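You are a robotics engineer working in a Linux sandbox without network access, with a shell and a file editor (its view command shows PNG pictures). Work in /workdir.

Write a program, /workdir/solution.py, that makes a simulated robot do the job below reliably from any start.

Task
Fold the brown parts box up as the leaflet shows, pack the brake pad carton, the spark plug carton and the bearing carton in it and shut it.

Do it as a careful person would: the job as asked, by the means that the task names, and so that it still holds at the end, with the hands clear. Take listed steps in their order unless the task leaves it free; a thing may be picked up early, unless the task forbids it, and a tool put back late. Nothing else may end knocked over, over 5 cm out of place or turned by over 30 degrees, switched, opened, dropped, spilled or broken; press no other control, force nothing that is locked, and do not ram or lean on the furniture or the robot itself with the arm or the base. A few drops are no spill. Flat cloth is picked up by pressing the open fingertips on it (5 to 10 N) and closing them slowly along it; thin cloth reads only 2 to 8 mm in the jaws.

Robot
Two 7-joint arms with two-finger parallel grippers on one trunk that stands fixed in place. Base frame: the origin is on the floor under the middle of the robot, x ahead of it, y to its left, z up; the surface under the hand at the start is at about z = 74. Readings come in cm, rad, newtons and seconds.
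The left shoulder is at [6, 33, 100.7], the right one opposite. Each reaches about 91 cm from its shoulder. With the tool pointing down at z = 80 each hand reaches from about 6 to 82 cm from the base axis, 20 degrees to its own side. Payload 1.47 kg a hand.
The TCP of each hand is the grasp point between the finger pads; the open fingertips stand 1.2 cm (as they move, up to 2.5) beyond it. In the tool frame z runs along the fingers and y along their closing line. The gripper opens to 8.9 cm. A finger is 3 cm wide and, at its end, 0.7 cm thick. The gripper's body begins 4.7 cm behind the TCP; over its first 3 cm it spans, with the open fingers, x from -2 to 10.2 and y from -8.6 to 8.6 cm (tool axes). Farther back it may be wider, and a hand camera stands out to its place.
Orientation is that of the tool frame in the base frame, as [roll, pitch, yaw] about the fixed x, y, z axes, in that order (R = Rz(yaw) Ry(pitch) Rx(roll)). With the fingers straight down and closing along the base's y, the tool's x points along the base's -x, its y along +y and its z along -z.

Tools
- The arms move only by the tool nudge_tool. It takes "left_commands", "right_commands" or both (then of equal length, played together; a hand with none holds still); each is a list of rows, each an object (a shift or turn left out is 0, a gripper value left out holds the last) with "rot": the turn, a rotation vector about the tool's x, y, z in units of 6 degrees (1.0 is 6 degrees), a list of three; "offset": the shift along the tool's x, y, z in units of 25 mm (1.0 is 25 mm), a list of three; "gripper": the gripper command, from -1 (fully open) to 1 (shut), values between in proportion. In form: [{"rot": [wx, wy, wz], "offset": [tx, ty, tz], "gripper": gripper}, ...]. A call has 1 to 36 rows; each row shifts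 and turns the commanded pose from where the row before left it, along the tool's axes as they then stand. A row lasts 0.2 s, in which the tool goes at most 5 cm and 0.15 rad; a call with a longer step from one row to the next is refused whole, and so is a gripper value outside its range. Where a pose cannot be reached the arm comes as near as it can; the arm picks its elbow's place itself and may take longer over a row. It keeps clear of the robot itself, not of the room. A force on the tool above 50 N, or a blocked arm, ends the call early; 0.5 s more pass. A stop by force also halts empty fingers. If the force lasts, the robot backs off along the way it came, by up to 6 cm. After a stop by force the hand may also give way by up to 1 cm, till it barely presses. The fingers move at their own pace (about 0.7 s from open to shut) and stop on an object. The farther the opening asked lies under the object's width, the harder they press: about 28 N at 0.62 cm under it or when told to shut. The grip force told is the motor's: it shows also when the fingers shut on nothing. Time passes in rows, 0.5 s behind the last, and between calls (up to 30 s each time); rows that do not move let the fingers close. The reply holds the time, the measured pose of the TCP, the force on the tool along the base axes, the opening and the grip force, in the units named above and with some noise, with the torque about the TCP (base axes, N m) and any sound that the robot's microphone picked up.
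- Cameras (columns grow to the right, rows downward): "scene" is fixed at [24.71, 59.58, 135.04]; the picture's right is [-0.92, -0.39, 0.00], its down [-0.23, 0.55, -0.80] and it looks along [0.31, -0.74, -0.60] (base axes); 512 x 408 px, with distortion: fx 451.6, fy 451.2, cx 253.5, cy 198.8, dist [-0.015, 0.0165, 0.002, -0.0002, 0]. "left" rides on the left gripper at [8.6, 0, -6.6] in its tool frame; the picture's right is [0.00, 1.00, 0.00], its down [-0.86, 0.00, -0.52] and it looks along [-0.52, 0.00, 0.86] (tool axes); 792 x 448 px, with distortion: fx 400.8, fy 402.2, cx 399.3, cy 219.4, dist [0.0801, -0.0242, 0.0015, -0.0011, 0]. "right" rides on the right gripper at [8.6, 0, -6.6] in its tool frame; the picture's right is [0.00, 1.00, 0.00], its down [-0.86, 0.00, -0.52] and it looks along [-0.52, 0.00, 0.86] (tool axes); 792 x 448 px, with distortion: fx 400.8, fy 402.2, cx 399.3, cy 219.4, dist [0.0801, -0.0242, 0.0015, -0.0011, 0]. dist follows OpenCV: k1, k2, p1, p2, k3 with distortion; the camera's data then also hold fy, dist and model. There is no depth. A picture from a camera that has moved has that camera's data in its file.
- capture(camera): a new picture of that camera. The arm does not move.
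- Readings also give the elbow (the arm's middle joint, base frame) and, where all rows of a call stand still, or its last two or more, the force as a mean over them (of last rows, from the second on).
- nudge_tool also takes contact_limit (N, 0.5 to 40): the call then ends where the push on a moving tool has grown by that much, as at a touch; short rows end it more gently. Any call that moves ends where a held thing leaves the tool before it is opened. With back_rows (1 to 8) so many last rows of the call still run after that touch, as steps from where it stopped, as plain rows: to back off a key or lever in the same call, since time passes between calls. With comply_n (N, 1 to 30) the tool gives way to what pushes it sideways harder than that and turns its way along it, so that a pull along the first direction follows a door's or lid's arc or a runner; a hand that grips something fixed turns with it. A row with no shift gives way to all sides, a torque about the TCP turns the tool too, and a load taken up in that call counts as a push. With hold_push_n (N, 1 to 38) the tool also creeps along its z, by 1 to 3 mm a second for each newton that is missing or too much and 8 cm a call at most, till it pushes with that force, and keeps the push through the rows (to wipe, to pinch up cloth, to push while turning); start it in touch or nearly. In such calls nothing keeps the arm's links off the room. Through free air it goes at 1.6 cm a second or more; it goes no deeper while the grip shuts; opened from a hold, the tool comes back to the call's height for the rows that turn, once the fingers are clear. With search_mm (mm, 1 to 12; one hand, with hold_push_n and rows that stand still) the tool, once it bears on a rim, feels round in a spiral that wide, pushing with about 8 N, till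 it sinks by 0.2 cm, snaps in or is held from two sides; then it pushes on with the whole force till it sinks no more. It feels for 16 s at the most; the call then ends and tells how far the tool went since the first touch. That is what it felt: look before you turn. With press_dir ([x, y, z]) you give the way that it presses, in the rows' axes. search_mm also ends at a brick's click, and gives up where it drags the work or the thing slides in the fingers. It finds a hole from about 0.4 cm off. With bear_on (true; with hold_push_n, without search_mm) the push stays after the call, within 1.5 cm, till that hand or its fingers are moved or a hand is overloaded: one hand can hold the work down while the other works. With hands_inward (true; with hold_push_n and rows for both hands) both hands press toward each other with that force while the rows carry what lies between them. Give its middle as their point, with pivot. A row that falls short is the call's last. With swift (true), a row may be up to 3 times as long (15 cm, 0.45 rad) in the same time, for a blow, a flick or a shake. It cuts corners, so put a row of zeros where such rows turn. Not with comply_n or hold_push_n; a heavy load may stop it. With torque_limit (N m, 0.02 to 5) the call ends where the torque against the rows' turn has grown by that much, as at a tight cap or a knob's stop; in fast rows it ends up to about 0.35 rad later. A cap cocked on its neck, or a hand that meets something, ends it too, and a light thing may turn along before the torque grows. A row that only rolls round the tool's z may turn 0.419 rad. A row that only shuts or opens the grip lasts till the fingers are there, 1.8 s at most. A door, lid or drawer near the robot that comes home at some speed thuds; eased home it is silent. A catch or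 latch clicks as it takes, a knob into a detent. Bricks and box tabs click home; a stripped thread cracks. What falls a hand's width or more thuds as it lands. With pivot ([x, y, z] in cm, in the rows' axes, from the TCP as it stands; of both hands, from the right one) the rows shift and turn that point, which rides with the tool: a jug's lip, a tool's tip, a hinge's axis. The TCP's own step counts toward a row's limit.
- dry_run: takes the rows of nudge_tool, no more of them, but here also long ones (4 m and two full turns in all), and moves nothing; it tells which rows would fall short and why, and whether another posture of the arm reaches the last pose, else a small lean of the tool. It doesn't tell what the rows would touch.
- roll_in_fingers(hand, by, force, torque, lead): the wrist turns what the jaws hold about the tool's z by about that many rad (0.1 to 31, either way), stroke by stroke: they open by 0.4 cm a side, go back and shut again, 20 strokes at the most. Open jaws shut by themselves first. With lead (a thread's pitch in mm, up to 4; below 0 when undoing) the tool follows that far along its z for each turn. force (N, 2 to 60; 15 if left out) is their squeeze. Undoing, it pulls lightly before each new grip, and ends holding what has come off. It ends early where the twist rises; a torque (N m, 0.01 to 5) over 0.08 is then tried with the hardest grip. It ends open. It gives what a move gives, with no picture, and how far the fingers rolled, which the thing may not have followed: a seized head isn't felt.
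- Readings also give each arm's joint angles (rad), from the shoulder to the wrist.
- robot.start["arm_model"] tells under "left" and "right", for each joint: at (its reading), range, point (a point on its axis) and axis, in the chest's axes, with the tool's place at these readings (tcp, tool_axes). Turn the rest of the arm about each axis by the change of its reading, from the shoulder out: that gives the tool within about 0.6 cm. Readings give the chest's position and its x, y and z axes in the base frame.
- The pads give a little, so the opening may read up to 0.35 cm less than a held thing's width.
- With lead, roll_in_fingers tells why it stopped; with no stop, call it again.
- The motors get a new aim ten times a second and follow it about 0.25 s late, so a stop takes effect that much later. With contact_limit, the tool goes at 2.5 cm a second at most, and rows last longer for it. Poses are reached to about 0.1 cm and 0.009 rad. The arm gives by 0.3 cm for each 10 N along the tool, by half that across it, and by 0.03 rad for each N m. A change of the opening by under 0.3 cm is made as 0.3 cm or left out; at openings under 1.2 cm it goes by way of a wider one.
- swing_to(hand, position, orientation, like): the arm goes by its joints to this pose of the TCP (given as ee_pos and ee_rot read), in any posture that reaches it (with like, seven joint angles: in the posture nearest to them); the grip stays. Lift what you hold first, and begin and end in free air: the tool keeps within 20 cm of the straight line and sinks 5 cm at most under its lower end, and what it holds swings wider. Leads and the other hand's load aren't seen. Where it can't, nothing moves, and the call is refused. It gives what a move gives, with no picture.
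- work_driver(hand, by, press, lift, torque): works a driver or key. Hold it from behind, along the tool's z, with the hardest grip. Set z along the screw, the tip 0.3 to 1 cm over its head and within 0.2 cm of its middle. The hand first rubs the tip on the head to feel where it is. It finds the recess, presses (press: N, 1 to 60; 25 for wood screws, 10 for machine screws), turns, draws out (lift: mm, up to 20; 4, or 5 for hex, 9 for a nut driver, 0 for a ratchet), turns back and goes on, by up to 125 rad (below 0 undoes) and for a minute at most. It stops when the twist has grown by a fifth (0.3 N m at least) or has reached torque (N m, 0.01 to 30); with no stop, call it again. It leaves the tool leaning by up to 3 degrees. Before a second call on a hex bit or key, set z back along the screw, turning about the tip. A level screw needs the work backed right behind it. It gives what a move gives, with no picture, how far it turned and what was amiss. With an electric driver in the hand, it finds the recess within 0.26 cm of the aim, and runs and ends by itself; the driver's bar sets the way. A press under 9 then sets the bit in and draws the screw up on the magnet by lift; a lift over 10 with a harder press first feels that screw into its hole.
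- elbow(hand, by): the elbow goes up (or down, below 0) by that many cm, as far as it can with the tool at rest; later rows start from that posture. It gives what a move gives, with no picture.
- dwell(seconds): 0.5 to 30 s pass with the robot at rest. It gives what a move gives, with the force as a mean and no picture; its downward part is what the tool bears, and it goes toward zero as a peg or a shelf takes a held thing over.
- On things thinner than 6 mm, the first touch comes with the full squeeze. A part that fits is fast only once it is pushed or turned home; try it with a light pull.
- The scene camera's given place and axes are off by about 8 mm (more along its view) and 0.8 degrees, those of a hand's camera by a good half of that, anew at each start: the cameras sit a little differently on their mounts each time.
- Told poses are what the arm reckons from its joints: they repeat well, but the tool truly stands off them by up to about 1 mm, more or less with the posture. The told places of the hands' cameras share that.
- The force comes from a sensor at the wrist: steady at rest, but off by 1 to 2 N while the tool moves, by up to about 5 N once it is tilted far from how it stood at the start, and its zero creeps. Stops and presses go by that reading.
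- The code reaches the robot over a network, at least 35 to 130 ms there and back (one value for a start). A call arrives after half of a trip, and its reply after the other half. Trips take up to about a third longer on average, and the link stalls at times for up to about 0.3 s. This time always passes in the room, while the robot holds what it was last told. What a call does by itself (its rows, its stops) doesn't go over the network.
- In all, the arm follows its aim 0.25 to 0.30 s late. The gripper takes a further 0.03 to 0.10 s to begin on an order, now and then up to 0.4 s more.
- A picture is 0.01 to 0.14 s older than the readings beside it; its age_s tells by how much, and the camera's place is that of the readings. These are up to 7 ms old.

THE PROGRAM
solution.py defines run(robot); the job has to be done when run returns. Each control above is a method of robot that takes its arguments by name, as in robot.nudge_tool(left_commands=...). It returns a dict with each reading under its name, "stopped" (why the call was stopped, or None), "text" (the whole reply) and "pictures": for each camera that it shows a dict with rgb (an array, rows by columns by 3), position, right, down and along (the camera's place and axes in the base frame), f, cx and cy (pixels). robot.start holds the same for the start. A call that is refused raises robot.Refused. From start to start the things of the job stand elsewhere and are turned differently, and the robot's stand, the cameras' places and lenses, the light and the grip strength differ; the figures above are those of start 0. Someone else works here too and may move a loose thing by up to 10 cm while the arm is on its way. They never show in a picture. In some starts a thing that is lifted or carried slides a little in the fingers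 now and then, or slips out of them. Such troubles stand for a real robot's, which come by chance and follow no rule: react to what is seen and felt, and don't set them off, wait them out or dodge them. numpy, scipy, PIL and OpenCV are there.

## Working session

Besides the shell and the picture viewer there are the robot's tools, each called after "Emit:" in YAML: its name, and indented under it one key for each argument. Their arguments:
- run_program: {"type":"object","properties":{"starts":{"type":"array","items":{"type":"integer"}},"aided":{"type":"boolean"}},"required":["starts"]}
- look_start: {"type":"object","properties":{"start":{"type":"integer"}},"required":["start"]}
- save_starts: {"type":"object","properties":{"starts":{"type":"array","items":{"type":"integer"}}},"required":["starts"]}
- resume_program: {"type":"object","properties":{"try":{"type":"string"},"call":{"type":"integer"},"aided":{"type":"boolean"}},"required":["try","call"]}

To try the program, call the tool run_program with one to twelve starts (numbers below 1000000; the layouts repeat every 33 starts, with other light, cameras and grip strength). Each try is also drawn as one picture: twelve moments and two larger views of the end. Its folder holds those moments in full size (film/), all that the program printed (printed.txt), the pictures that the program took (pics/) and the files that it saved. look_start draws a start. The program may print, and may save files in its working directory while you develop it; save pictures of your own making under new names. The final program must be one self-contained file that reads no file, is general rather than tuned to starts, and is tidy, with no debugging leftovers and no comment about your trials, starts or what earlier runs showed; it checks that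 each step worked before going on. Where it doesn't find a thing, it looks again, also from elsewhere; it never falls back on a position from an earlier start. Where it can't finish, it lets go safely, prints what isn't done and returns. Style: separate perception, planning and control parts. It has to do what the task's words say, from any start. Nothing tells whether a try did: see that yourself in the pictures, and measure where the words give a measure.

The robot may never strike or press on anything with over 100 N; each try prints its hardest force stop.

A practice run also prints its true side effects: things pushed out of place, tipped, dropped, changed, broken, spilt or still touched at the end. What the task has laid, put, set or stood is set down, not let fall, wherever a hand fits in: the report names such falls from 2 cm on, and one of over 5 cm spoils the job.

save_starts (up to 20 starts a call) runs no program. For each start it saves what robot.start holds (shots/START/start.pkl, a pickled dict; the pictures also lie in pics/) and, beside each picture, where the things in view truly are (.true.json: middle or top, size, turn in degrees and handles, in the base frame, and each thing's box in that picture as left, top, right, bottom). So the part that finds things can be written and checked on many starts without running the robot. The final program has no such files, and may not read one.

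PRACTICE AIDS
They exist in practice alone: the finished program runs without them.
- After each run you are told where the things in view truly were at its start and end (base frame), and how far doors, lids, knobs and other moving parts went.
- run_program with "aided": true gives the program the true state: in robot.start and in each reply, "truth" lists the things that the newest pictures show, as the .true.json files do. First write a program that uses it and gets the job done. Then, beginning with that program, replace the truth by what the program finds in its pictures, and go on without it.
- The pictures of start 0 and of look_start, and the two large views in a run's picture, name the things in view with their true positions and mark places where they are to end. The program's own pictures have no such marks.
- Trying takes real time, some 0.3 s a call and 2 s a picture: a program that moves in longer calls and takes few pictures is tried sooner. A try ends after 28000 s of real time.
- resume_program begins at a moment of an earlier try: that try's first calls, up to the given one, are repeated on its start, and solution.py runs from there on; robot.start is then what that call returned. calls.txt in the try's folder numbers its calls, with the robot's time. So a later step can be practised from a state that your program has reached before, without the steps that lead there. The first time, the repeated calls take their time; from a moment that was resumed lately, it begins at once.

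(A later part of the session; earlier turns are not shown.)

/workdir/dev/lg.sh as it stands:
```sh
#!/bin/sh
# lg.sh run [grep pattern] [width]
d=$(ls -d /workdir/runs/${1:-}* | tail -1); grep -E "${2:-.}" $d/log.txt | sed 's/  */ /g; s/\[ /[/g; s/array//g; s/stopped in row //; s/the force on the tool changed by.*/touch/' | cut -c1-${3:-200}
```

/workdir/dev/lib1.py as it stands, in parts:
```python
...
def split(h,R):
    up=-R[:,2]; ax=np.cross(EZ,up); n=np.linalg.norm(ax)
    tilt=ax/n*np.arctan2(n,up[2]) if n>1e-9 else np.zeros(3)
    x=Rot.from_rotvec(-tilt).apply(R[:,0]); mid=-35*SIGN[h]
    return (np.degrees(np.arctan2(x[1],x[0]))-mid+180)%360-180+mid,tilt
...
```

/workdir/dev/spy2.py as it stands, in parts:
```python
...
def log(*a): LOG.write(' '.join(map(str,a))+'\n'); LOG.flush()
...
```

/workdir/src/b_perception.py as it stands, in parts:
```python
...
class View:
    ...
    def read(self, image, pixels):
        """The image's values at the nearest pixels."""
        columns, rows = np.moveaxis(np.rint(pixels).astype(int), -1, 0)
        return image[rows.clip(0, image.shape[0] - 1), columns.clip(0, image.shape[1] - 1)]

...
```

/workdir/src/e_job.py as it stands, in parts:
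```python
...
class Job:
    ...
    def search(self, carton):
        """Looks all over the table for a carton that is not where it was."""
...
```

Emit:
run_program:
  starts: [44,12,9,5]
  aided: true

```text
start 44: the program ran to its end; ended at 692 s after 283 calls; force stops 0; side effects: none; picture: runs/039_start44/film.png
truly, at the start (base frame, cm): brown parts box middle [59.6, -5.7, 74.1], turned -116.0 degrees; brake pad carton middle [55.1, -28.3, 75.3], turned 24.0 degrees; brown parts box inside top [59.7, -5.8, 74.3], turned -116.0 degrees; spark plug carton middle [51.5, 17.4, 75.2], turned 35.0 degrees; bearing carton middle [63.7, 23.3, 75.0], turned -104.0 degrees; brown parts box right front ear middle [46.0, -11.6, 74.1], turned to -0.0 degrees (shut 90.0, open 0.0); brown parts box left front ear middle [56.0, 8.6, 74.1], turned to -0.0 degrees (shut 90.0, open 0.0); brown parts box inner wall middle [46.8, 0.6, 74.1], turned to 0.0 degrees (shut 90.0, open 0.0); brown parts box wall top middle [49.0, -0.5, 74.1], turned to -0.0 degrees (shut 90.0, open 0.0); brown parts box right side middle [54.6, -15.9, 74.1], turned to 0.0 degrees (shut 90.0, open 0.0); brown parts box front wall middle [51.2, -1.6, 74.1], turned to -0.0 degrees (shut 90.0, open 0.0); brown parts box left side middle [64.6, 4.4, 74.1], turned to 0.0 degrees (shut 90.0, open 0.0); brown parts box right back ear middle [62.9, -19.9, 74.1], turned to 0.0 degrees (shut 90.0, open 0.0); brown parts box back wall middle [67.9, -9.8, 74.1], turned to -0.0 degrees (shut 90.0, open 0.0); brown parts box right lid wing middle [71.5, -23.1, 74.1], turned to 0.0 degrees (shut 90.0, open 0.0); brown parts box left back ear middle [72.9, 0.3, 74.1], turned to 0.0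 degrees (shut 90.0, open 0.0)
truly, at the end (base frame, cm): brown parts box middle [47.2, 0.4, 74.1], turned -89.0 degrees; brown parts box left lid wing middle [47.5, 9.2, 76.9], turned to 87.4 degrees (shut 90.0, open 0.0); brown parts box right lid wing middle [47.8, -8.3, 76.9], turned to 90.5 degrees (shut 90.0, open 0.0); brown parts box left side middle [47.1, 9.6, 76.3], turned to 89.6 degrees (shut 90.0, open 0.0); brown parts box right side middle [47.4, -8.7, 76.3], turned to 89.7 degrees (shut 90.0, open 0.0); brown parts box lid middle [48.0, 0.4, 78.5], turned to 92.1 degrees (shut 90.0, open 0.0); brown parts box back wall middle [54.5, 0.6, 76.3], turned to 87.0 degrees (shut 90.0, open 0.0); brown parts box wall top middle [40.4, 0.3, 78.5], turned to 81.4 degrees (shut 90.0, open 0.0); brown parts box lid flap middle [41.2, 0.3, 76.9], turned to 87.2 degrees (shut 90.0, open 0.0); brown parts box inner wall middle [40.8, 0.3, 76.4], turned to 97.5 degrees (shut 90.0, open 0.0); brown parts box front wall middle [40.1, 0.3, 76.3], turned to 89.4 degrees (shut 90.0, open 0.0)
truly, parts that move: brown parts box right front ear turns from 90 (shut) to 0 (open) degrees: -0 at the start, -42.8 to 147.9 on the way, 89.5 at the end; brown parts box left front ear turns from 90 (shut) to 0 (open) degrees: -0 at the start, -45.2 to 148.9 on the way, 89.5 at the end; brown parts box inner wall turns from 90 (shut) to 0 (open) degrees: 0 at the start, 0 to 109.6 on the way, 97.5 at the end; brown parts box wall top turns from 90 (shut) to 0 (open) degrees: -0 at the start, -0 to 98.4 on the way, 81.4 at the end; brown parts box right side turns from 90 (shut) to 0 (open) degrees: 0 at the start, 0 to 151 on the way, 89.7 at the end; brown parts box front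 wall turns from 90 (shut) to 0 (open) degrees: -0 at the start, -0 to 90.7 on the way, 89.4 at the end; brown parts box left side turns from 90 (shut) to 0 (open) degrees: 0 at the start, 0 to 151.7 on the way, 89.6 at the end; brown parts box right back ear turns from 90 (shut) to 0 (open) degrees: 0 at the start, -42.7 to 172.1 on the way, 90 at the end
Setback: it slipped out of the right hand.

start 12: the program ran to its end; ended at 633 s after 243 calls; force stops 0; side effects: none; picture: runs/039_start12/film.png
truly, at the start (base frame, cm): brown parts box middle [48.0, -3.3, 74.1], turned -92.0 degrees; brake pad carton middle [39.2, -27.3, 75.3], turned -164.0 degrees; brown parts box inside top [48.2, -3.3, 74.3], turned -92.0 degrees; spark plug carton middle [40.3, 28.3, 75.2], turned -103.0 degrees; bearing carton middle [48.7, 30.6, 75.0], turned -104.0 degrees; brown parts box right side middle [47.6, -14.6, 74.1], turned to 0.0 degrees (shut 90.0, open 0.0); brown parts box left side middle [48.5, 8.0, 74.1], turned to 0.0 degrees (shut 90.0, open 0.0); brown parts box left front ear middle [39.0, 8.4, 74.1], turned to -0.0 degrees (shut 90.0, open 0.0); brown parts box right front ear middle [38.0, -14.2, 74.1], turned to -0.0 degrees (shut 90.0, open 0.0); brown parts box front wall middle [38.7, -2.9, 74.1], turned to -0.0 degrees (shut 90.0, open 0.0); brown parts box wall top middle [36.2, -2.8, 74.1], turned to -0.0 degrees (shut 90.0, open 0.0); brown parts box right back ear middle [56.8, -15.0, 74.1], turned to 0.0 degrees (shut 90.0, open 0.0); brown parts box left back ear middle [57.8, 7.6, 74.1], turned to 0.0 degrees (shut 90.0, open 0.0); brown parts box inner wall middle [33.8, -2.7, 74.1], turned to 0.0 degrees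 (shut 90.0, open 0.0); brown parts box back wall middle [57.3, -3.7, 74.1], turned to -0.0 degrees (shut 90.0, open 0.0); brown parts box right lid wing middle [66.0, -14.4, 74.1], turned to 0.0 degrees (shut 90.0, open 0.0)
truly, at the end (base frame, cm): brown parts box middle [39.0, 0.2, 74.1], turned -88.0 degrees; brown parts box right lid wing middle [39.7, -8.5, 76.7], turned to 89.4 degrees (shut 90.0, open 0.0); brown parts box left lid wing middle [39.2, 8.9, 76.7], turned to 88.9 degrees (shut 90.0, open 0.0); brown parts box right side middle [39.2, -8.9, 76.3], turned to 90.1 degrees (shut 90.0, open 0.0); brown parts box left side middle [38.7, 9.4, 76.3], turned to 89.8 degrees (shut 90.0, open 0.0); brown parts box lid middle [39.7, 0.2, 78.3], turned to 94.0 degrees (shut 90.0, open 0.0); brown parts box back wall middle [46.2, 0.4, 76.3], turned to 87.2 degrees (shut 90.0, open 0.0); brown parts box wall top middle [32.1, 0.0, 78.5], turned to 82.1 degrees (shut 90.0, open 0.0); brown parts box lid flap middle [32.9, 0.0, 76.5], turned to 85.6 degrees (shut 90.0, open 0.0); brown parts box inner wall middle [32.5, 0.0, 76.4], turned to 96.9 degrees (shut 90.0, open 0.0); brown parts box front wall middle [31.8, 0.0, 76.3], turned to 89.4 degrees (shut 90.0, open 0.0)
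truly, parts that move: brown parts box right side turns from 90 (shut) to 0 (open) degrees: 0 at the start, 0 to 153 on the way, 90.1 at the end; brown parts box left side turns from 90 (shut) to 0 (open) degrees: 0 at the start, 0 to 155.2 on the way, 89.8 at the end; brown parts box left front ear turns from 90 (shut) to 0 (open) degrees: -0 at the start, -57.3 to 149.1 on the way, 89.5 at the end; brown parts box right front ear turns from 90 (shut) to 0 (open) degrees: -0 at the start, -49.6 to 149.2 on the way, 89.5 at the end; brown parts box front wall turns from 90 (shut) to 0 (open) degrees: -0 at the start, -0 to 90.7 on the way, 89.4 at the end; brown parts box wall top turns from 90 (shut) to 0 (open) degrees: -0 at the start, -0 to 98.4 on the way, 82.1 at the end; brown parts box right back ear turns from 90 (shut) to 0 (open) degrees: 0 at the start, -49.6 to 172.1 on the way, 90 at the end; brown parts box left back ear turns from 90 (shut) to 0 (open) degrees: 0 at the start, -57.3 to 172.1 on the way, 89.9 at the end

start 9: the program ran to its end; ended at 688 s after 274 calls; force stops 0; side effects: none; picture: runs/039_start9/film.png
truly, at the start (base frame, cm): brown parts box middle [58.1, -5.7, 74.1], turned -62.0 degrees; brake pad carton middle [59.0, -37.0, 75.3], turned -38.0 degrees; brown parts box inside top [58.3, -5.6, 74.3], turned -62.0 degrees; spark plug carton middle [60.3, 18.0, 75.2], turned -84.0 degrees; bearing carton middle [68.0, 19.2, 75.0], turned -93.0 degrees; brown parts box inner wall middle [45.5, -12.3, 74.1], turned to -0.0 degrees (shut 90.0, open 0.0); brown parts box left side middle [52.9, 4.4, 74.1], turned to 0.0 degrees (shut 90.0, open 0.0); brown parts box left front ear middle [44.5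, -0.1, 74.1], turned to -0.0 degrees (shut 90.0, open 0.0); brown parts box wall top middle [47.7, -11.1, 74.1], turned to -0.0 degrees (shut 90.0, open 0.0); brown parts box right front ear middle [54.9, -20.1, 74.1], turned to -0.0 degrees (shut 90.0, open 0.0); brown parts box front wall middle [49.9, -10.0, 74.1], turned to -0.0 degrees (shut 90.0, open 0.0); brown parts box left back ear middle [61.1, 8.6, 74.1], turned to 0.0 degrees (shut 90.0, open 0.0); brown parts box right side middle [63.4, -15.7, 74.1], turned to 0.0 degrees (shut 90.0, open 0.0); brown parts box left lid wing middle [69.7, 12.0, 74.1], turned to 0.0 degrees (shut 90.0, open 0.0); brown parts box back wall middle [66.4, -1.4, 74.1], turned to -0.0 degrees (shut 90.0, open 0.0)
truly, at the end (base frame, cm): brown parts box middle [51.7, -0.9, 74.1], turned -89.0 degrees; brown parts box left lid wing middle [52.0, 7.9, 76.8], turned to 87.5 degrees (shut 90.0, open 0.0); brown parts box right lid wing middle [52.2, -9.7, 76.8], turned to 87.5 degrees (shut 90.0, open 0.0); brown parts box right side middle [51.8, -10.1, 76.3], turned to 89.8 degrees (shut 90.0, open 0.0); brown parts box left side middle [51.6, 8.2, 76.3], turned to 89.9 degrees (shut 90.0, open 0.0); brown parts box lid middle [52.4, -0.9, 78.5], turned to 92.7 degrees (shut 90.0, open 0.0); brown parts box back wall middle [58.9, -0.8, 76.3], turned to 87.1 degrees (shut 90.0, open 0.0); brown parts box wall top middle [44.8, -1.0, 78.5], turned to 81.5 degrees (shut 90.0, open 0.0); brown parts box lid flap middle [45.7, -1.0, 76.8], turned to 86.7 degrees (shut 90.0, open 0.0); brown parts box inner wall middle [45.2, -1.0, 76.4], turned to 97.5 degrees (shut 90.0, open 0.0); brown parts box front wall middle [44.5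, -1.0, 76.3], turned to 89.4 degrees (shut 90.0, open 0.0)
truly, parts that move: brown parts box inner wall turns from 90 (shut) to 0 (open) degrees: -0 at the start, -0 to 109.8 on the way, 97.5 at the end; brown parts box left side turns from 90 (shut) to 0 (open) degrees: 0 at the start, 0 to 158.4 on the way, 89.9 at the end; brown parts box left front ear turns from 90 (shut) to 0 (open) degrees: -0 at the start, -67.6 to 147.8 on the way, 89.5 at the end; brown parts box wall top turns from 90 (shut) to 0 (open) degrees: -0 at the start, -0 to 98.7 on the way, 81.5 at the end; brown parts box right front ear turns from 90 (shut) to 0 (open) degrees: -0 at the start, -44.2 to 150.6 on the way, 89.5 at the end; brown parts box front wall turns from 90 (shut) to 0 (open) degrees: -0 at the start, -0 to 90.7 on the way, 89.4 at the end; brown parts box left back ear turns from 90 (shut) to 0 (open) degrees: 0 at the start, -67.6 to 172.1 on the way, 90.2 at the end; brown parts box right side turns from 90 (shut) to 0 (open) degrees: 0 at the start, 0 to 151.4 on the way, 89.8 at the end

start 5: the program ran to its end; ended at 684 s after 270 calls; force stops 0; side effects: none; picture: runs/039_start5/film.png
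truly, at the start (base frame, cm): brown parts box middle [52.8, -1.6, 74.1], turned -120.0 degrees; brake pad carton middle [49.9, -21.7, 75.3], turned 73.0 degrees; brown parts box inside top [52.9, -1.6, 74.3], turned -120.0 degrees; spark plug carton middle [46.6, 25.9, 75.2], turned 178.0 degrees; bearing carton middle [57.7, 29.6, 75.0], turned -71.0 degrees; brown parts box left front ear middle [50.1, 13.0, 74.1], turned to -0.0 degrees (shut 90.0, open 0.0); brown parts box right side middle [47.2, -11.4, 74.1], turned to 0.0 degrees (shut 90.0, open 0.0); brown parts box right front ear middle [38.9, -6.7, 74.1], turned to -0.0 degrees (shut 90.0, open 0.0); brown parts box right back ear middle [55.3, -16.0, 74.1], turned to 0.0 degrees (shut 90.0, open 0.0); brown parts box front wall middle [44.7, 3.1, 74.1], turned to -0.0 degrees (shut 90.0, open 0.0); brown parts box inner wall middle [40.4, 5.5, 74.1], turned to 0.0 degrees (shut 90.0, open 0.0); brown parts box left side middle [58.4, 8.3, 74.1], turned to 0.0 degrees (shut 90.0, open 0.0); brown parts box wall top middle [42.5, 4.3, 74.1], turned to -0.0 degrees (shut 90.0, open 0.0); brown parts box back wall middle [60.9, -6.2, 74.1], turned to -0.0 degrees (shut 90.0, open 0.0); brown parts box right lid wing middle [63.7, -19.6, 74.1], turned to 0.0 degrees (shut 90.0, open 0.0); brown parts box lid middle [68.5, -10.5, 74.1], turned to 0.0 degrees (shut 90.0, open 0.0)
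truly, at the end (base frame, cm): brown parts box middle [44.3, 0.0, 74.1], turned -89.0 degrees; brown parts box right lid wing middle [44.9, -8.7, 76.8], turned to 89.2 degrees (shut 90.0, open 0.0); brown parts box left lid wing middle [44.5, 8.8, 76.8], turned to 88.4 degrees (shut 90.0, open 0.0); brown parts box right side middle [44.5, -9.1, 76.3], turned to 89.9 degrees (shut 90.0, open 0.0); brown parts box left side middle [44.1, 9.2, 76.3], turned to 89.5 degrees (shut 90.0, open 0.0); brown parts box lid middle [45.0, 0.0, 78.4], turned to 93.1 degrees (shut 90.0, open 0.0); brown parts box back wall middle [51.6, 0.2, 76.3], turned to 87.1 degrees (shut 90.0, open 0.0); brown parts box wall top middle [37.4, -0.1, 78.5], turned to 81.5 degrees (shut 90.0, open 0.0); brown parts box lid flap middle [38.3, -0.1, 76.7], turned to 86.4 degrees (shut 90.0, open 0.0); brown parts box inner wall middle [37.8, -0.1, 76.4], turned to 97.5 degrees (shut 90.0, open 0.0); brown parts box front wall middle [37.1, -0.1, 76.3], turned to 89.4 degrees (shut 90.0, open 0.0)
truly, parts that move: brown parts box left front ear turns from 90 (shut) to 0 (open) degrees: -0 at the start, -54.3 to 148.2 on the way, 89.5 at the end; brown parts box right side turns from 90 (shut) to 0 (open) degrees: 0 at the start, 0 to 156.4 on the way, 89.9 at the end; brown parts box right front ear turns from 90 (shut) to 0 (open) degrees: -0 at the start, -61.3 to 150.4 on the way, 89.5 at the end; brown parts box right back ear turns from 90 (shut) to 0 (open) degrees: 0 at the start, -61.3 to 172.1 on the way, 89.7 at the end; brown parts box front wall turns from 90 (shut) to 0 (open) degrees: -0 at the start, -0 to 90.7 on the way, 89.4 at the end; brown parts box inner wall turns from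 90 (shut) to 0 (open) degrees: 0 at the start, 0 to 108.3 on the way, 97.5 at the end; brown parts box left side turns from 90 (shut) to 0 (open) degrees: 0 at the start, 0 to 154.3 on the way, 89.5 at the end; brown parts box wall top turns from 90 (shut) to 0 (open) degrees: -0 at the start, -0 to 98.5 on the way, 81.5 at the end
```

```bash
cd /workdir; cat > dev/sum.py <<'EOF'
# short summary of spy logs: worst errors and anything unusual
import sys,re,glob,numpy as np
for d in sorted(sum((glob.glob('/workdir/runs/'+a+'*') for a in sys.argv[1:]),[])):
    L=open(d+'/log.txt').read().split('\n'); print('#####',d.split('/')[-1]); errs=[];sups=[];prev=None
    for l in L:
        l=re.sub(r' +',' ',l).replace('[ ','[').replace('array','')
        if l.startswith('PRINT') or 'LOST' in l: print(' ',l[:200])
        m=re.match(r'LOOK (\d+) #(\d+) (left|right) (\w+) \[.*?\] (?:err (?:\[(.*?)\])?)? ?sup ([\d.]+) (.*)',l)
        if m:
            e=np.array(m.group(5).split(),float) if m.group(5) else np.zeros(3); s=float(m.group(6)); sups.append(s)
            bad=[(n,int(a),int(b)) for n,a,b in re.findall(r'([\w ]+): \((-?\d+), (-?\d+)\)',m.group(7)) if abs(int(a)-int(b))>5 and 'flap' not in n and m.group(5)]
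            if m.group(4)!='shut': errs.append(abs(e))
            again=prev and int(m.group(1))-prev[0]<=3 and prev[1]==(m.group(3),m.group(4)) and m.group(7)!='{}' and prev[2]!='{}'
            if bad or s<0.5 or again or (m.group(4)!='shut' and (abs(e[:2]).max()>.25 or abs(e[2])>.8)): print(' ',l[:200])
            prev=(int(m.group(1)),(m.group(3),m.group(4)),m.group(7))
        if l.startswith(' ') and re.search(r'stopped|thud|short|crack',l): print(' ',re.sub(r' q \[.*?\]','',l)[:220])
    print('  worst err',np.max(errs,0),'min sup',min(sups),'clicks',sum(l.count('click') for l in L),'calls',[l for l in L if l.startswith(' ')][-1].split()[:2])
EOF
python3 dev/sum.py 039
```

```text
##### 039_start12
  LOOK 89 #16 right lock_front [39.32 0.19 1.45] err [-0.07 0.07 0.05] sup 0.59 {front wall: (91, 91), wall top: (98, 98), inner wall: (14, 17), Lfront ear: (78, 90), Rfront ear: (77, 90)}
  LOOK 106 #17 right lock_front [39.35 0.31 1.34] err [0.01 0.06 0.1 ] sup 0.54 {front wall: (90, 91), wall top: (82, 82), inner wall: (97, 97), Rfront ear: (77, 90)}
   178 500.8 r set_down<bring<pack_one [0.19 -4.3 3.9 ] F [-0.3 -0.3 0.3] op 5.2 25.7 ['stopped in row 5 (right hand): the force on the tool changed by as much as was asked; the ']
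   196 531.7 l set_down<bring<pack_one [0.19 1.36 3.89] F [0.1 0.6 -0.1] op 2.4 21.9 ['stopped in row 5 (left hand): the force on the tool changed by as much as was asked; the c']
   213 557.1 l set_down<bring<pack_one [0.25 5.41 3.33] F [-0.2 0.9 0.3] op 4.8 22.5 ['stopped in row 5 (left hand): the force on the tool changed by as much as was asked; the c']
  worst err [0.08 0.07 0.18] min sup 0.54 clicks 2 calls ['242', '633.3']
##### 039_start44
   16 48.7 r set_down<put_down<move_aside [6.79 -24.88 6.71] F [-0.2 0.2 0.1] op 4.36 0.1 ['stopped in row 1 (right hand): the held thing left the tool; the commanded pose is now the']
  PRINT Setback: it slipped out of the right hand.
   30 74.5 l set_down<put_down<move_aside [-20.32 23.04 3.61] F [0. 0.2 0.5] op 2.41 27.5 ['stopped in row 5 (left hand): the force on the tool changed by as much as was asked; the c']
  LOOK 119 #24 right lock_front [47.99 0.36 0.72] err [-0.11 0.11 -0.1 ] sup 0.53 {front wall: (91, 91), wall top: (96, 98), inner wall: (12, 13), Lfront ear: (77, 90), Rside: (78, 90), Rfront ear: (76,
  LOOK 136 #25 right lock_front [48.05 0.51 0.49] err [-0.03 0.09 -0.25] sup 0.52 {front wall: (90, 91), wall top: (82, 81), inner wall: (97, 98), Lfront ear: (77, 90), Rfront ear: (76, 90)}
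   208 544.9 r set_down<bring<pack_one [0.19 -4.35 3.86] F [0. 0. -2.] op 5.24 27.6 ['stopped in row 5 (right hand): the force on the tool changed by as much as was asked; the ']
   226 572.6 l set_down<bring<pack_one [0.27 1.39 3.99] F [-0.8 -0.6 -0.1] op 2.41 27.6 ['stopped in row 5 (left hand): the force on the tool changed by as much as was asked; the c']
   247 604.7 l set_down<bring<pack_one [0.21 5.51 3.27] F [-0.6 -0.3 0. ] op 4.8 26.9 ['stopped in row 6 (left hand): the force on the tool changed by as much as was asked; the c']
  worst err [0.14 0.12 0.44] min sup 0.52 clicks 2 calls ['282', '691.7']
##### 039_start5
  LOOK 103 #19 right lock_front [44.34 0.14 1.36] err [0.03 -0.01 0.12] sup 0.61 {front wall: (91, 91), wall top: (98, 98), inner wall: (14, 16), Lfront ear: (77, 90), Rfront ear: (78, 90)}
  LOOK 120 #20 right lock_front [44.32 0.13 1.37] err [0.08 -0.01 0.13] sup 0.56 {front wall: (90, 91), wall top: (82, 81), inner wall: (96, 98), Lfront ear: (77, 90)}
  LOOK 133 #23 left raise_back [44.3 0.12 1.37] err [0.08 -0.02 0.07] sup 0.71 {floor: (13, 12)}
  LOOK 135 #24 left raise_back [44.29 0.1 1.34] err [0.07 -0.04 0.04] sup 0.72 {floor: (13, 12)}
   205 556.3 r set_down<bring<pack_one [0.28 -4.21 3.8 ] F [-0.4 0.3 -0.3] op 5.2 21.6 ['stopped in row 6 (right hand): the force on the tool changed by as much as was asked; the ']
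   223 583.5 l set_down<bring<pack_one [0.2 1.44 3.88] F [0.3 0.4 0. ] op 2.41 20.4 ['stopped in row 5 (left hand): the force on the tool changed by as much as was asked; the c']
   240 609.0 l set_down<bring<pack_one [0.23 5.46 3.28] F [0.2 0.2 0.1] op 4.79 21.0 ['stopped in row 6 (left hand): the force on the tool changed by as much as was asked; the c']
  worst err [0.12 0.08 0.61] min sup 0.56 clicks 2 calls ['269', '684.0']
##### 039_start9
   17 53.0 l set_down<put_down<move_aside [21.88 21.01 3.09] F [0.2 0.2 0.1] op 4.81 28.0 ['stopped in row 6 (left hand): the force on the tool changed by as much as was asked; the c']
   30 75.5 l set_down<put_down<move_aside [14.74 27. 3.58] F [0.1 0. 0.1] op 2.39 27.3 ['stopped in row 5 (left hand): the force on the tool changed by as much as was asked; the c']
  LOOK 97 #19 left raise_front [51.8 0.09 -0.07] err [-0.12 0.1 -0.05] sup 0.57 {front wall: (46, 40)}
  LOOK 113 #22 left lock_front [51.92 -0.61 0.23] err [-0.05 -0.12 0.23] sup 0.59 {front wall: (91, 91), wall top: (98, 99), inner wall: (13, 16), Lfront ear: (76, 90), Rfront ear: (78, 90)}
  LOOK 130 #23 left lock_front [51.95 -0.73 0.31] err [-0.03 -0.11 0.34] sup 0.56 {front wall: (89, 91), wall top: (82, 81), inner wall: (98, 98), Lfront ear: (76, 90)}
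   203 548.3 r set_down<bring<pack_one [0.21 -4.31 3.9 ] F [-0. -0.2 -2.1] op 5.24 27.9 ['stopped in row 6 (right hand): the force on the tool changed by as much as was asked; the ']
   223 581.1 l set_down<bring<pack_one [0.21 1.41 3.95] F [-0.6 -0.1 0. ] op 2.39 28.0 ['stopped in row 5 (left hand): the force on the tool changed by as much as was asked; the c']
   242 609.9 l set_down<bring<pack_one [0.17 5.51 3.29] F [-0.5 -0.2 -0.1] op 4.81 27.4 ['stopped in row 5 (left hand): the force on the tool changed by as much as was asked; the c']
  worst err [0.17 0.22 0.65] min sup 0.54 clicks 2 calls ['273', '687.7']
```

View /workdir/runs/039_start44/film.png

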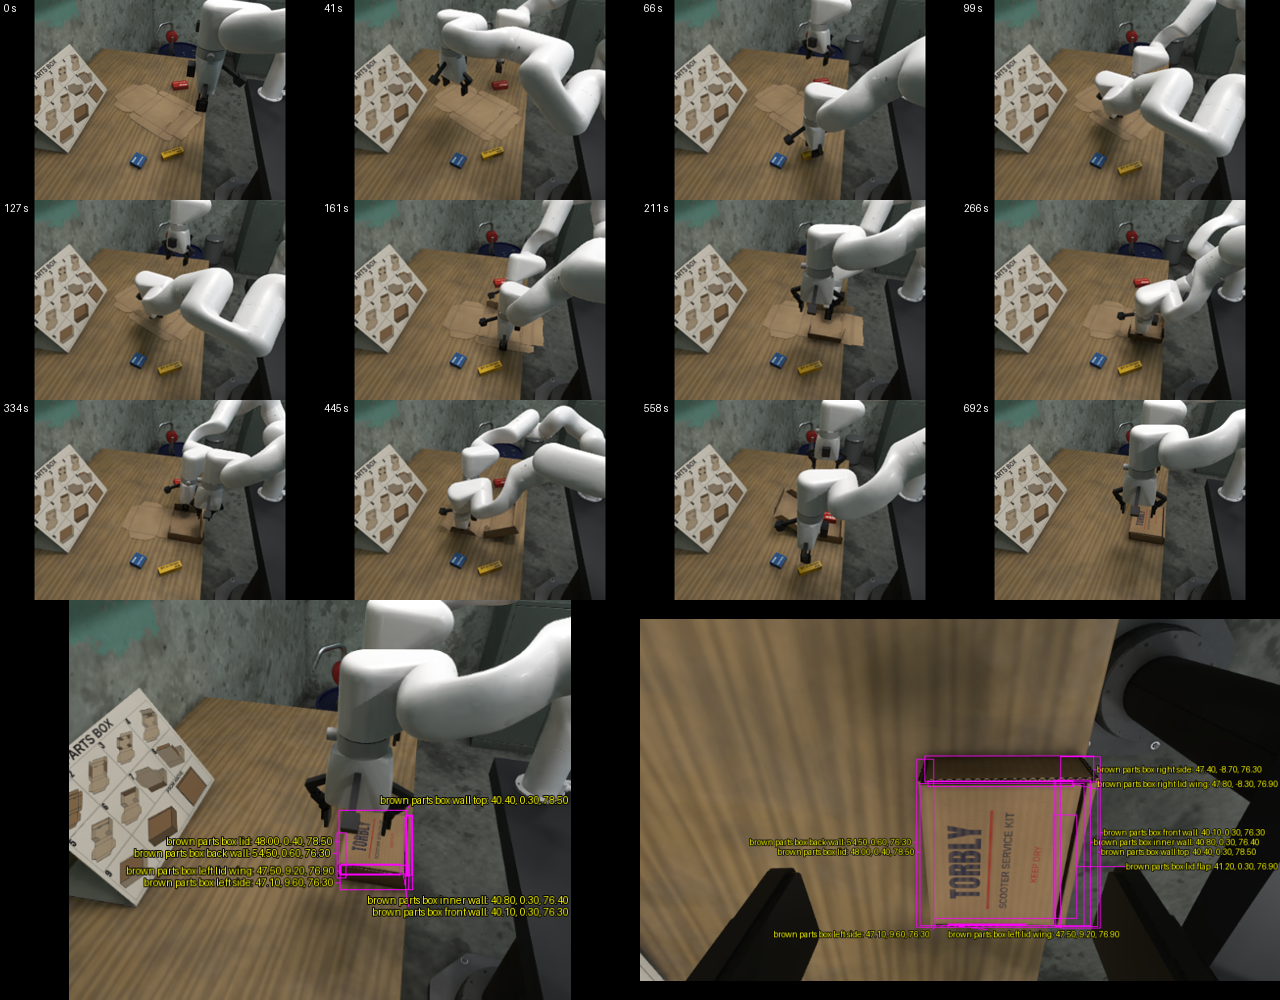

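```bash
cd /workdir && dev/lg.sh 039_start5 . 190 | awk '/== raise the back/,/== fold the lid.s wings/'; dev/lg.sh 039_start44 . 170 | awk '/== make room/,/== fold up/' | head -24
```

```text
== raise the back wall 459
 121 333.8 r travel<hold_down<hold [17.74 -4.12 3.18] F [0. 0.2 -0.2] op 0.0 21.2 q [-135 -46 151 91 53 51 -12] 
 122 336.7 r press<hold_down<hold [17.57 -4.36 2.59] F [4. 3.5 34. ] op 0.0 21.2 q [-134 -45 152 94 56 48 -16] 
LOOK 123 #21 left raise_back [44.33 0.11 1.43] err [0.1 -0.04 0.16] sup 0.73 {}
 124 342.1 l travel<grip_tray<raise_back_wall [1.4 9.15 3.23] F [0.6 -0.1 -0.7] op 3.57 0.1 q [6 19 34 144 -121 44 150] 
 125 343.5 l grip<grip_tray<raise_back_wall [1.49 9.15 3.28] F [0.9 -0.2 -0.7] op 0.31 25.3 q [6 19 34 144 -122 44 150] 
 126 348.4 l raise_back_wall<rear<insist_on_fold [10.23 9.19 5.91] F [-2.7 1. 3.1] op 0.27 25.1 q [0 67 40 55 -16 104 34] 
 127 351.0 l raise_back_wall<rear<insist_on_fold [5.43 9.12 6.31] F [0.3 -1.4 -1.2] op 0.27 25.1 q [-16 24 46 125 -33 37 54] 
 128 352.0 l grip<raise_back_wall<rear [5.39 9.13 6.35] F [0.4 0.2 -0.1] op 3.47 0.1 q [-16 24 46 125 -33 37 54] 
 129 353.4 l shift<raise_back_wall<rear [8.54 9.13 9.49] F [0.4 0.2 -0.3] op 3.47 0.0 q [-16 25 47 118 -30 43 50] 
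 130 357.7 l travel<look<insist_on_fold [4.06 14.03 22. ] F [0.4 -0. -0.1] op 8.87 0.1 q [-23 -1 46 119 1 62 115] 
LOOK 131 #22 left raise_back [44.31 0.11 1.38] err [0.1 -0.03 0.09] sup 0.67 {floor: (13, 12)}
 132 359.7 l travel<look<insist_on_fold [-0.99 17. 26.94] F [0.4 -0. -0.1] op 8.87 0.0 q [-24 -20 41 125 14 71 103] 
LOOK 133 #23 left raise_back [44.3 0.12 1.37] err [0.08 -0.02 0.07] sup 0.71 {floor: (13, 12)}
 134 362.4 l travel<look<insist_on_fold [8. 12.96 28.03] F [0.5 -0. 0.1] op 8.87 0.1 q [-24 7 50 103 -6 73 119] 
LOOK 135 #24 left raise_back [44.29 0.1 1.34] err [0.07 -0.04 0.04] sup 0.72 {floor: (13, 12)}
 136 368.8 l travel<grip_tray<raise_back_wall [2.3 9.11 4.42] F [0.5 -0.1 -0.5] op 3.47 0.0 q [-77 -37 111 149 -32 -15 81] 
 137 370.3 l grip<grip_tray<raise_back_wall [2.26 9.13 4.46] F [0.5 0.3 -0.4] op 0.27 24.5 q [-77 -37 111 149 -32 -15 81] 
 138 374.7 l raise_back_wall<rear<insist_on_fold [10.03 9.15 5.99] F [-3. -0.1 3.1] op 0.31 25.4 q [-145 -64 148 54 37 109 8] 
 139 377.4 l raise_back_wall<rear<insist_on_fold [5.2 9.13 6.42] F [-2. -1.1 2. ] op 0.27 24.3 q [-100 -27 129 125 31 37 9] 
 140 379.4 l grip<raise_back_wall<rear [5.42 9.14 6.29] F [0.4 -0. -0.1] op 3.47 0.0 q [-100 -27 129 125 31 37 9] 
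 141 380.6 l shift<raise_back_wall<rear [8.56 9.1 9.44] F [0.5 -0. -0.2] op 3.47 0.1 q [-103 -27 128 118 28 43 9] 
 142 384.9 l travel<look<insist_on_fold [4.07 14.01 21.93] F [0.3 -0. -0.2] op 8.87 0.0 q [-67 -20 84 119 22 65 99] 
LOOK 143 #25 left raise_back [44.25 0.12 1.35] err [0.03 -0.02 0.2 ] sup 0.59 {floor: (36, 36)}
== fold the lid's wings 573
== make room round the blank 56
 9 40.5 r travel<find<park [6.86 -21.75 14.01] F [0. 0. 0.1] op 8.88 0.0 q [21 12 -17 118 4 51 2] 
SEE 10 #4 brake pad carton (([55.08, -28.3 , 22.88]), 'm0.05', ([-0.02, 0. , -1.12])) 
 11 42.9 r travel<pick_up<take [6.06 -22.34 5.68] F [-0.1 0. -0.3] op 7.6 0.0 q [18 20 -12 123 7 38 -22] 
 12 44.9 r pick_up<take<move_aside [6.1 -22.19 3.54] F [-0.2 0. -0.1] op 7.6 0.1 q [17 23 -12 123 8 35 -23] 
 13 46.5 r grip<pick_up<take [6.1 -22.19 3.52] F [0.3 0. -0.2] op 5.24 27.4 q [17 22 -12 123 8 35 -23] 
END 14 #5 brake pad carton [-323. -315. -281. -228. -155. -24. 109. 235. 346.]
 15 48.1 r travel<carry<move_aside [6.8 -24.88 6.81] F [-0. 0.1 0. ] op 5.16 1.1 q [16 17 -13 124 6 39 -25] 
 16 48.7 r set_down<put_down<move_aside [6.79 -24.88 6.71] F [-0.2 0.2 0.1] op 4.36 0.1 q [16 17 -13 125 6 39 -25] ['1 (right hand): the held thing left the tool; the com
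PRINT Setback: it slipped out of the right hand.
 17 50.1 r let_go<let_go<park [6.8 -24.89 6.71] F [-0. -0.1 -0.1] op 5.88 0.0 q [15 17 -13 124 6 39 -25] 
 18 53.1 r shift<let_go<let_go [6.76 -24.93 15.93] F [0. -0.1 -0.6] op 5.88 0.0 q [16 8 -14 120 2 53 -22] 
 19 55.3 r travel<find<park [7.62 -24.49 13.96] F [-0.1 0.2 -0.3] op 8.88 0.0 q [16 11 -14 119 3 50 0] 
SEE 20 #6 brake pad carton (([54.49, -31.04, 21.18]), 'm0.05', ([-0.01, -0.04, -0.82])) 
 21 60.0 r travel<stand_by<find [4.04 -13.96 22.09] F [-0. 0.1 -0.3] op 8.88 0.0 q [29 11 -16 105 3 65 128] 
 22 63.2 l travel<find<park [-16.51 17.34 14.06] F [-0.3 0.1 -0.1] op 8.88 0.1 q [2 10 17 120 -4 50 22] 
SEE 23 #7 spark plug carton (([51.75, 17.46, 33.48]), 'm0.10', ([0.25, 0.06, -1.52])) 
 24 65.8 l travel<pick_up<take [-17.23 17.31 5.73] F [-0.2 0.1 -0.2] op 4.8 0.0 q [6 18 12 125 -6 37 57] 
 25 67.8 l pick_up<take<move_aside [-17.14 17.24 3.59] F [-0.2 0. 0. ] op 4.8 0.0 q [7 21 12 125 -8 34 58] 
 26 69.4 l grip<pick_up<take [-17.13 17.24 3.61] F [-0.2 0. 0. ] op 2.41 27.2 q [7 21 12 125 -8 34 58] 
END 27 #8 spark plug carton [-383. -366. -323. -259. -175. -62. 56. 170. 273.]
 28 71.2 l travel<carry<move_aside [-20.28 22.98 6.83] F [-0.3 -0. -0.6] op 2.41 27.7 q [1 13 10 129 -4 37 48] 
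 29 72.8 l set_down<put_down<move_aside [-20.32 23.07 4.33] F [-0.2 0.1 -0.5] op 2.41 27.2 q [1 17 10 130 -5 34 48] 
 30 74.5 l set_down<put_down<move_aside [-20.32 23.04 3.61] F [0. 0.2 0.5] op 2.41 27.5 q [1 18 10 130 -6 32 49] ['5 (left hand): touch
```

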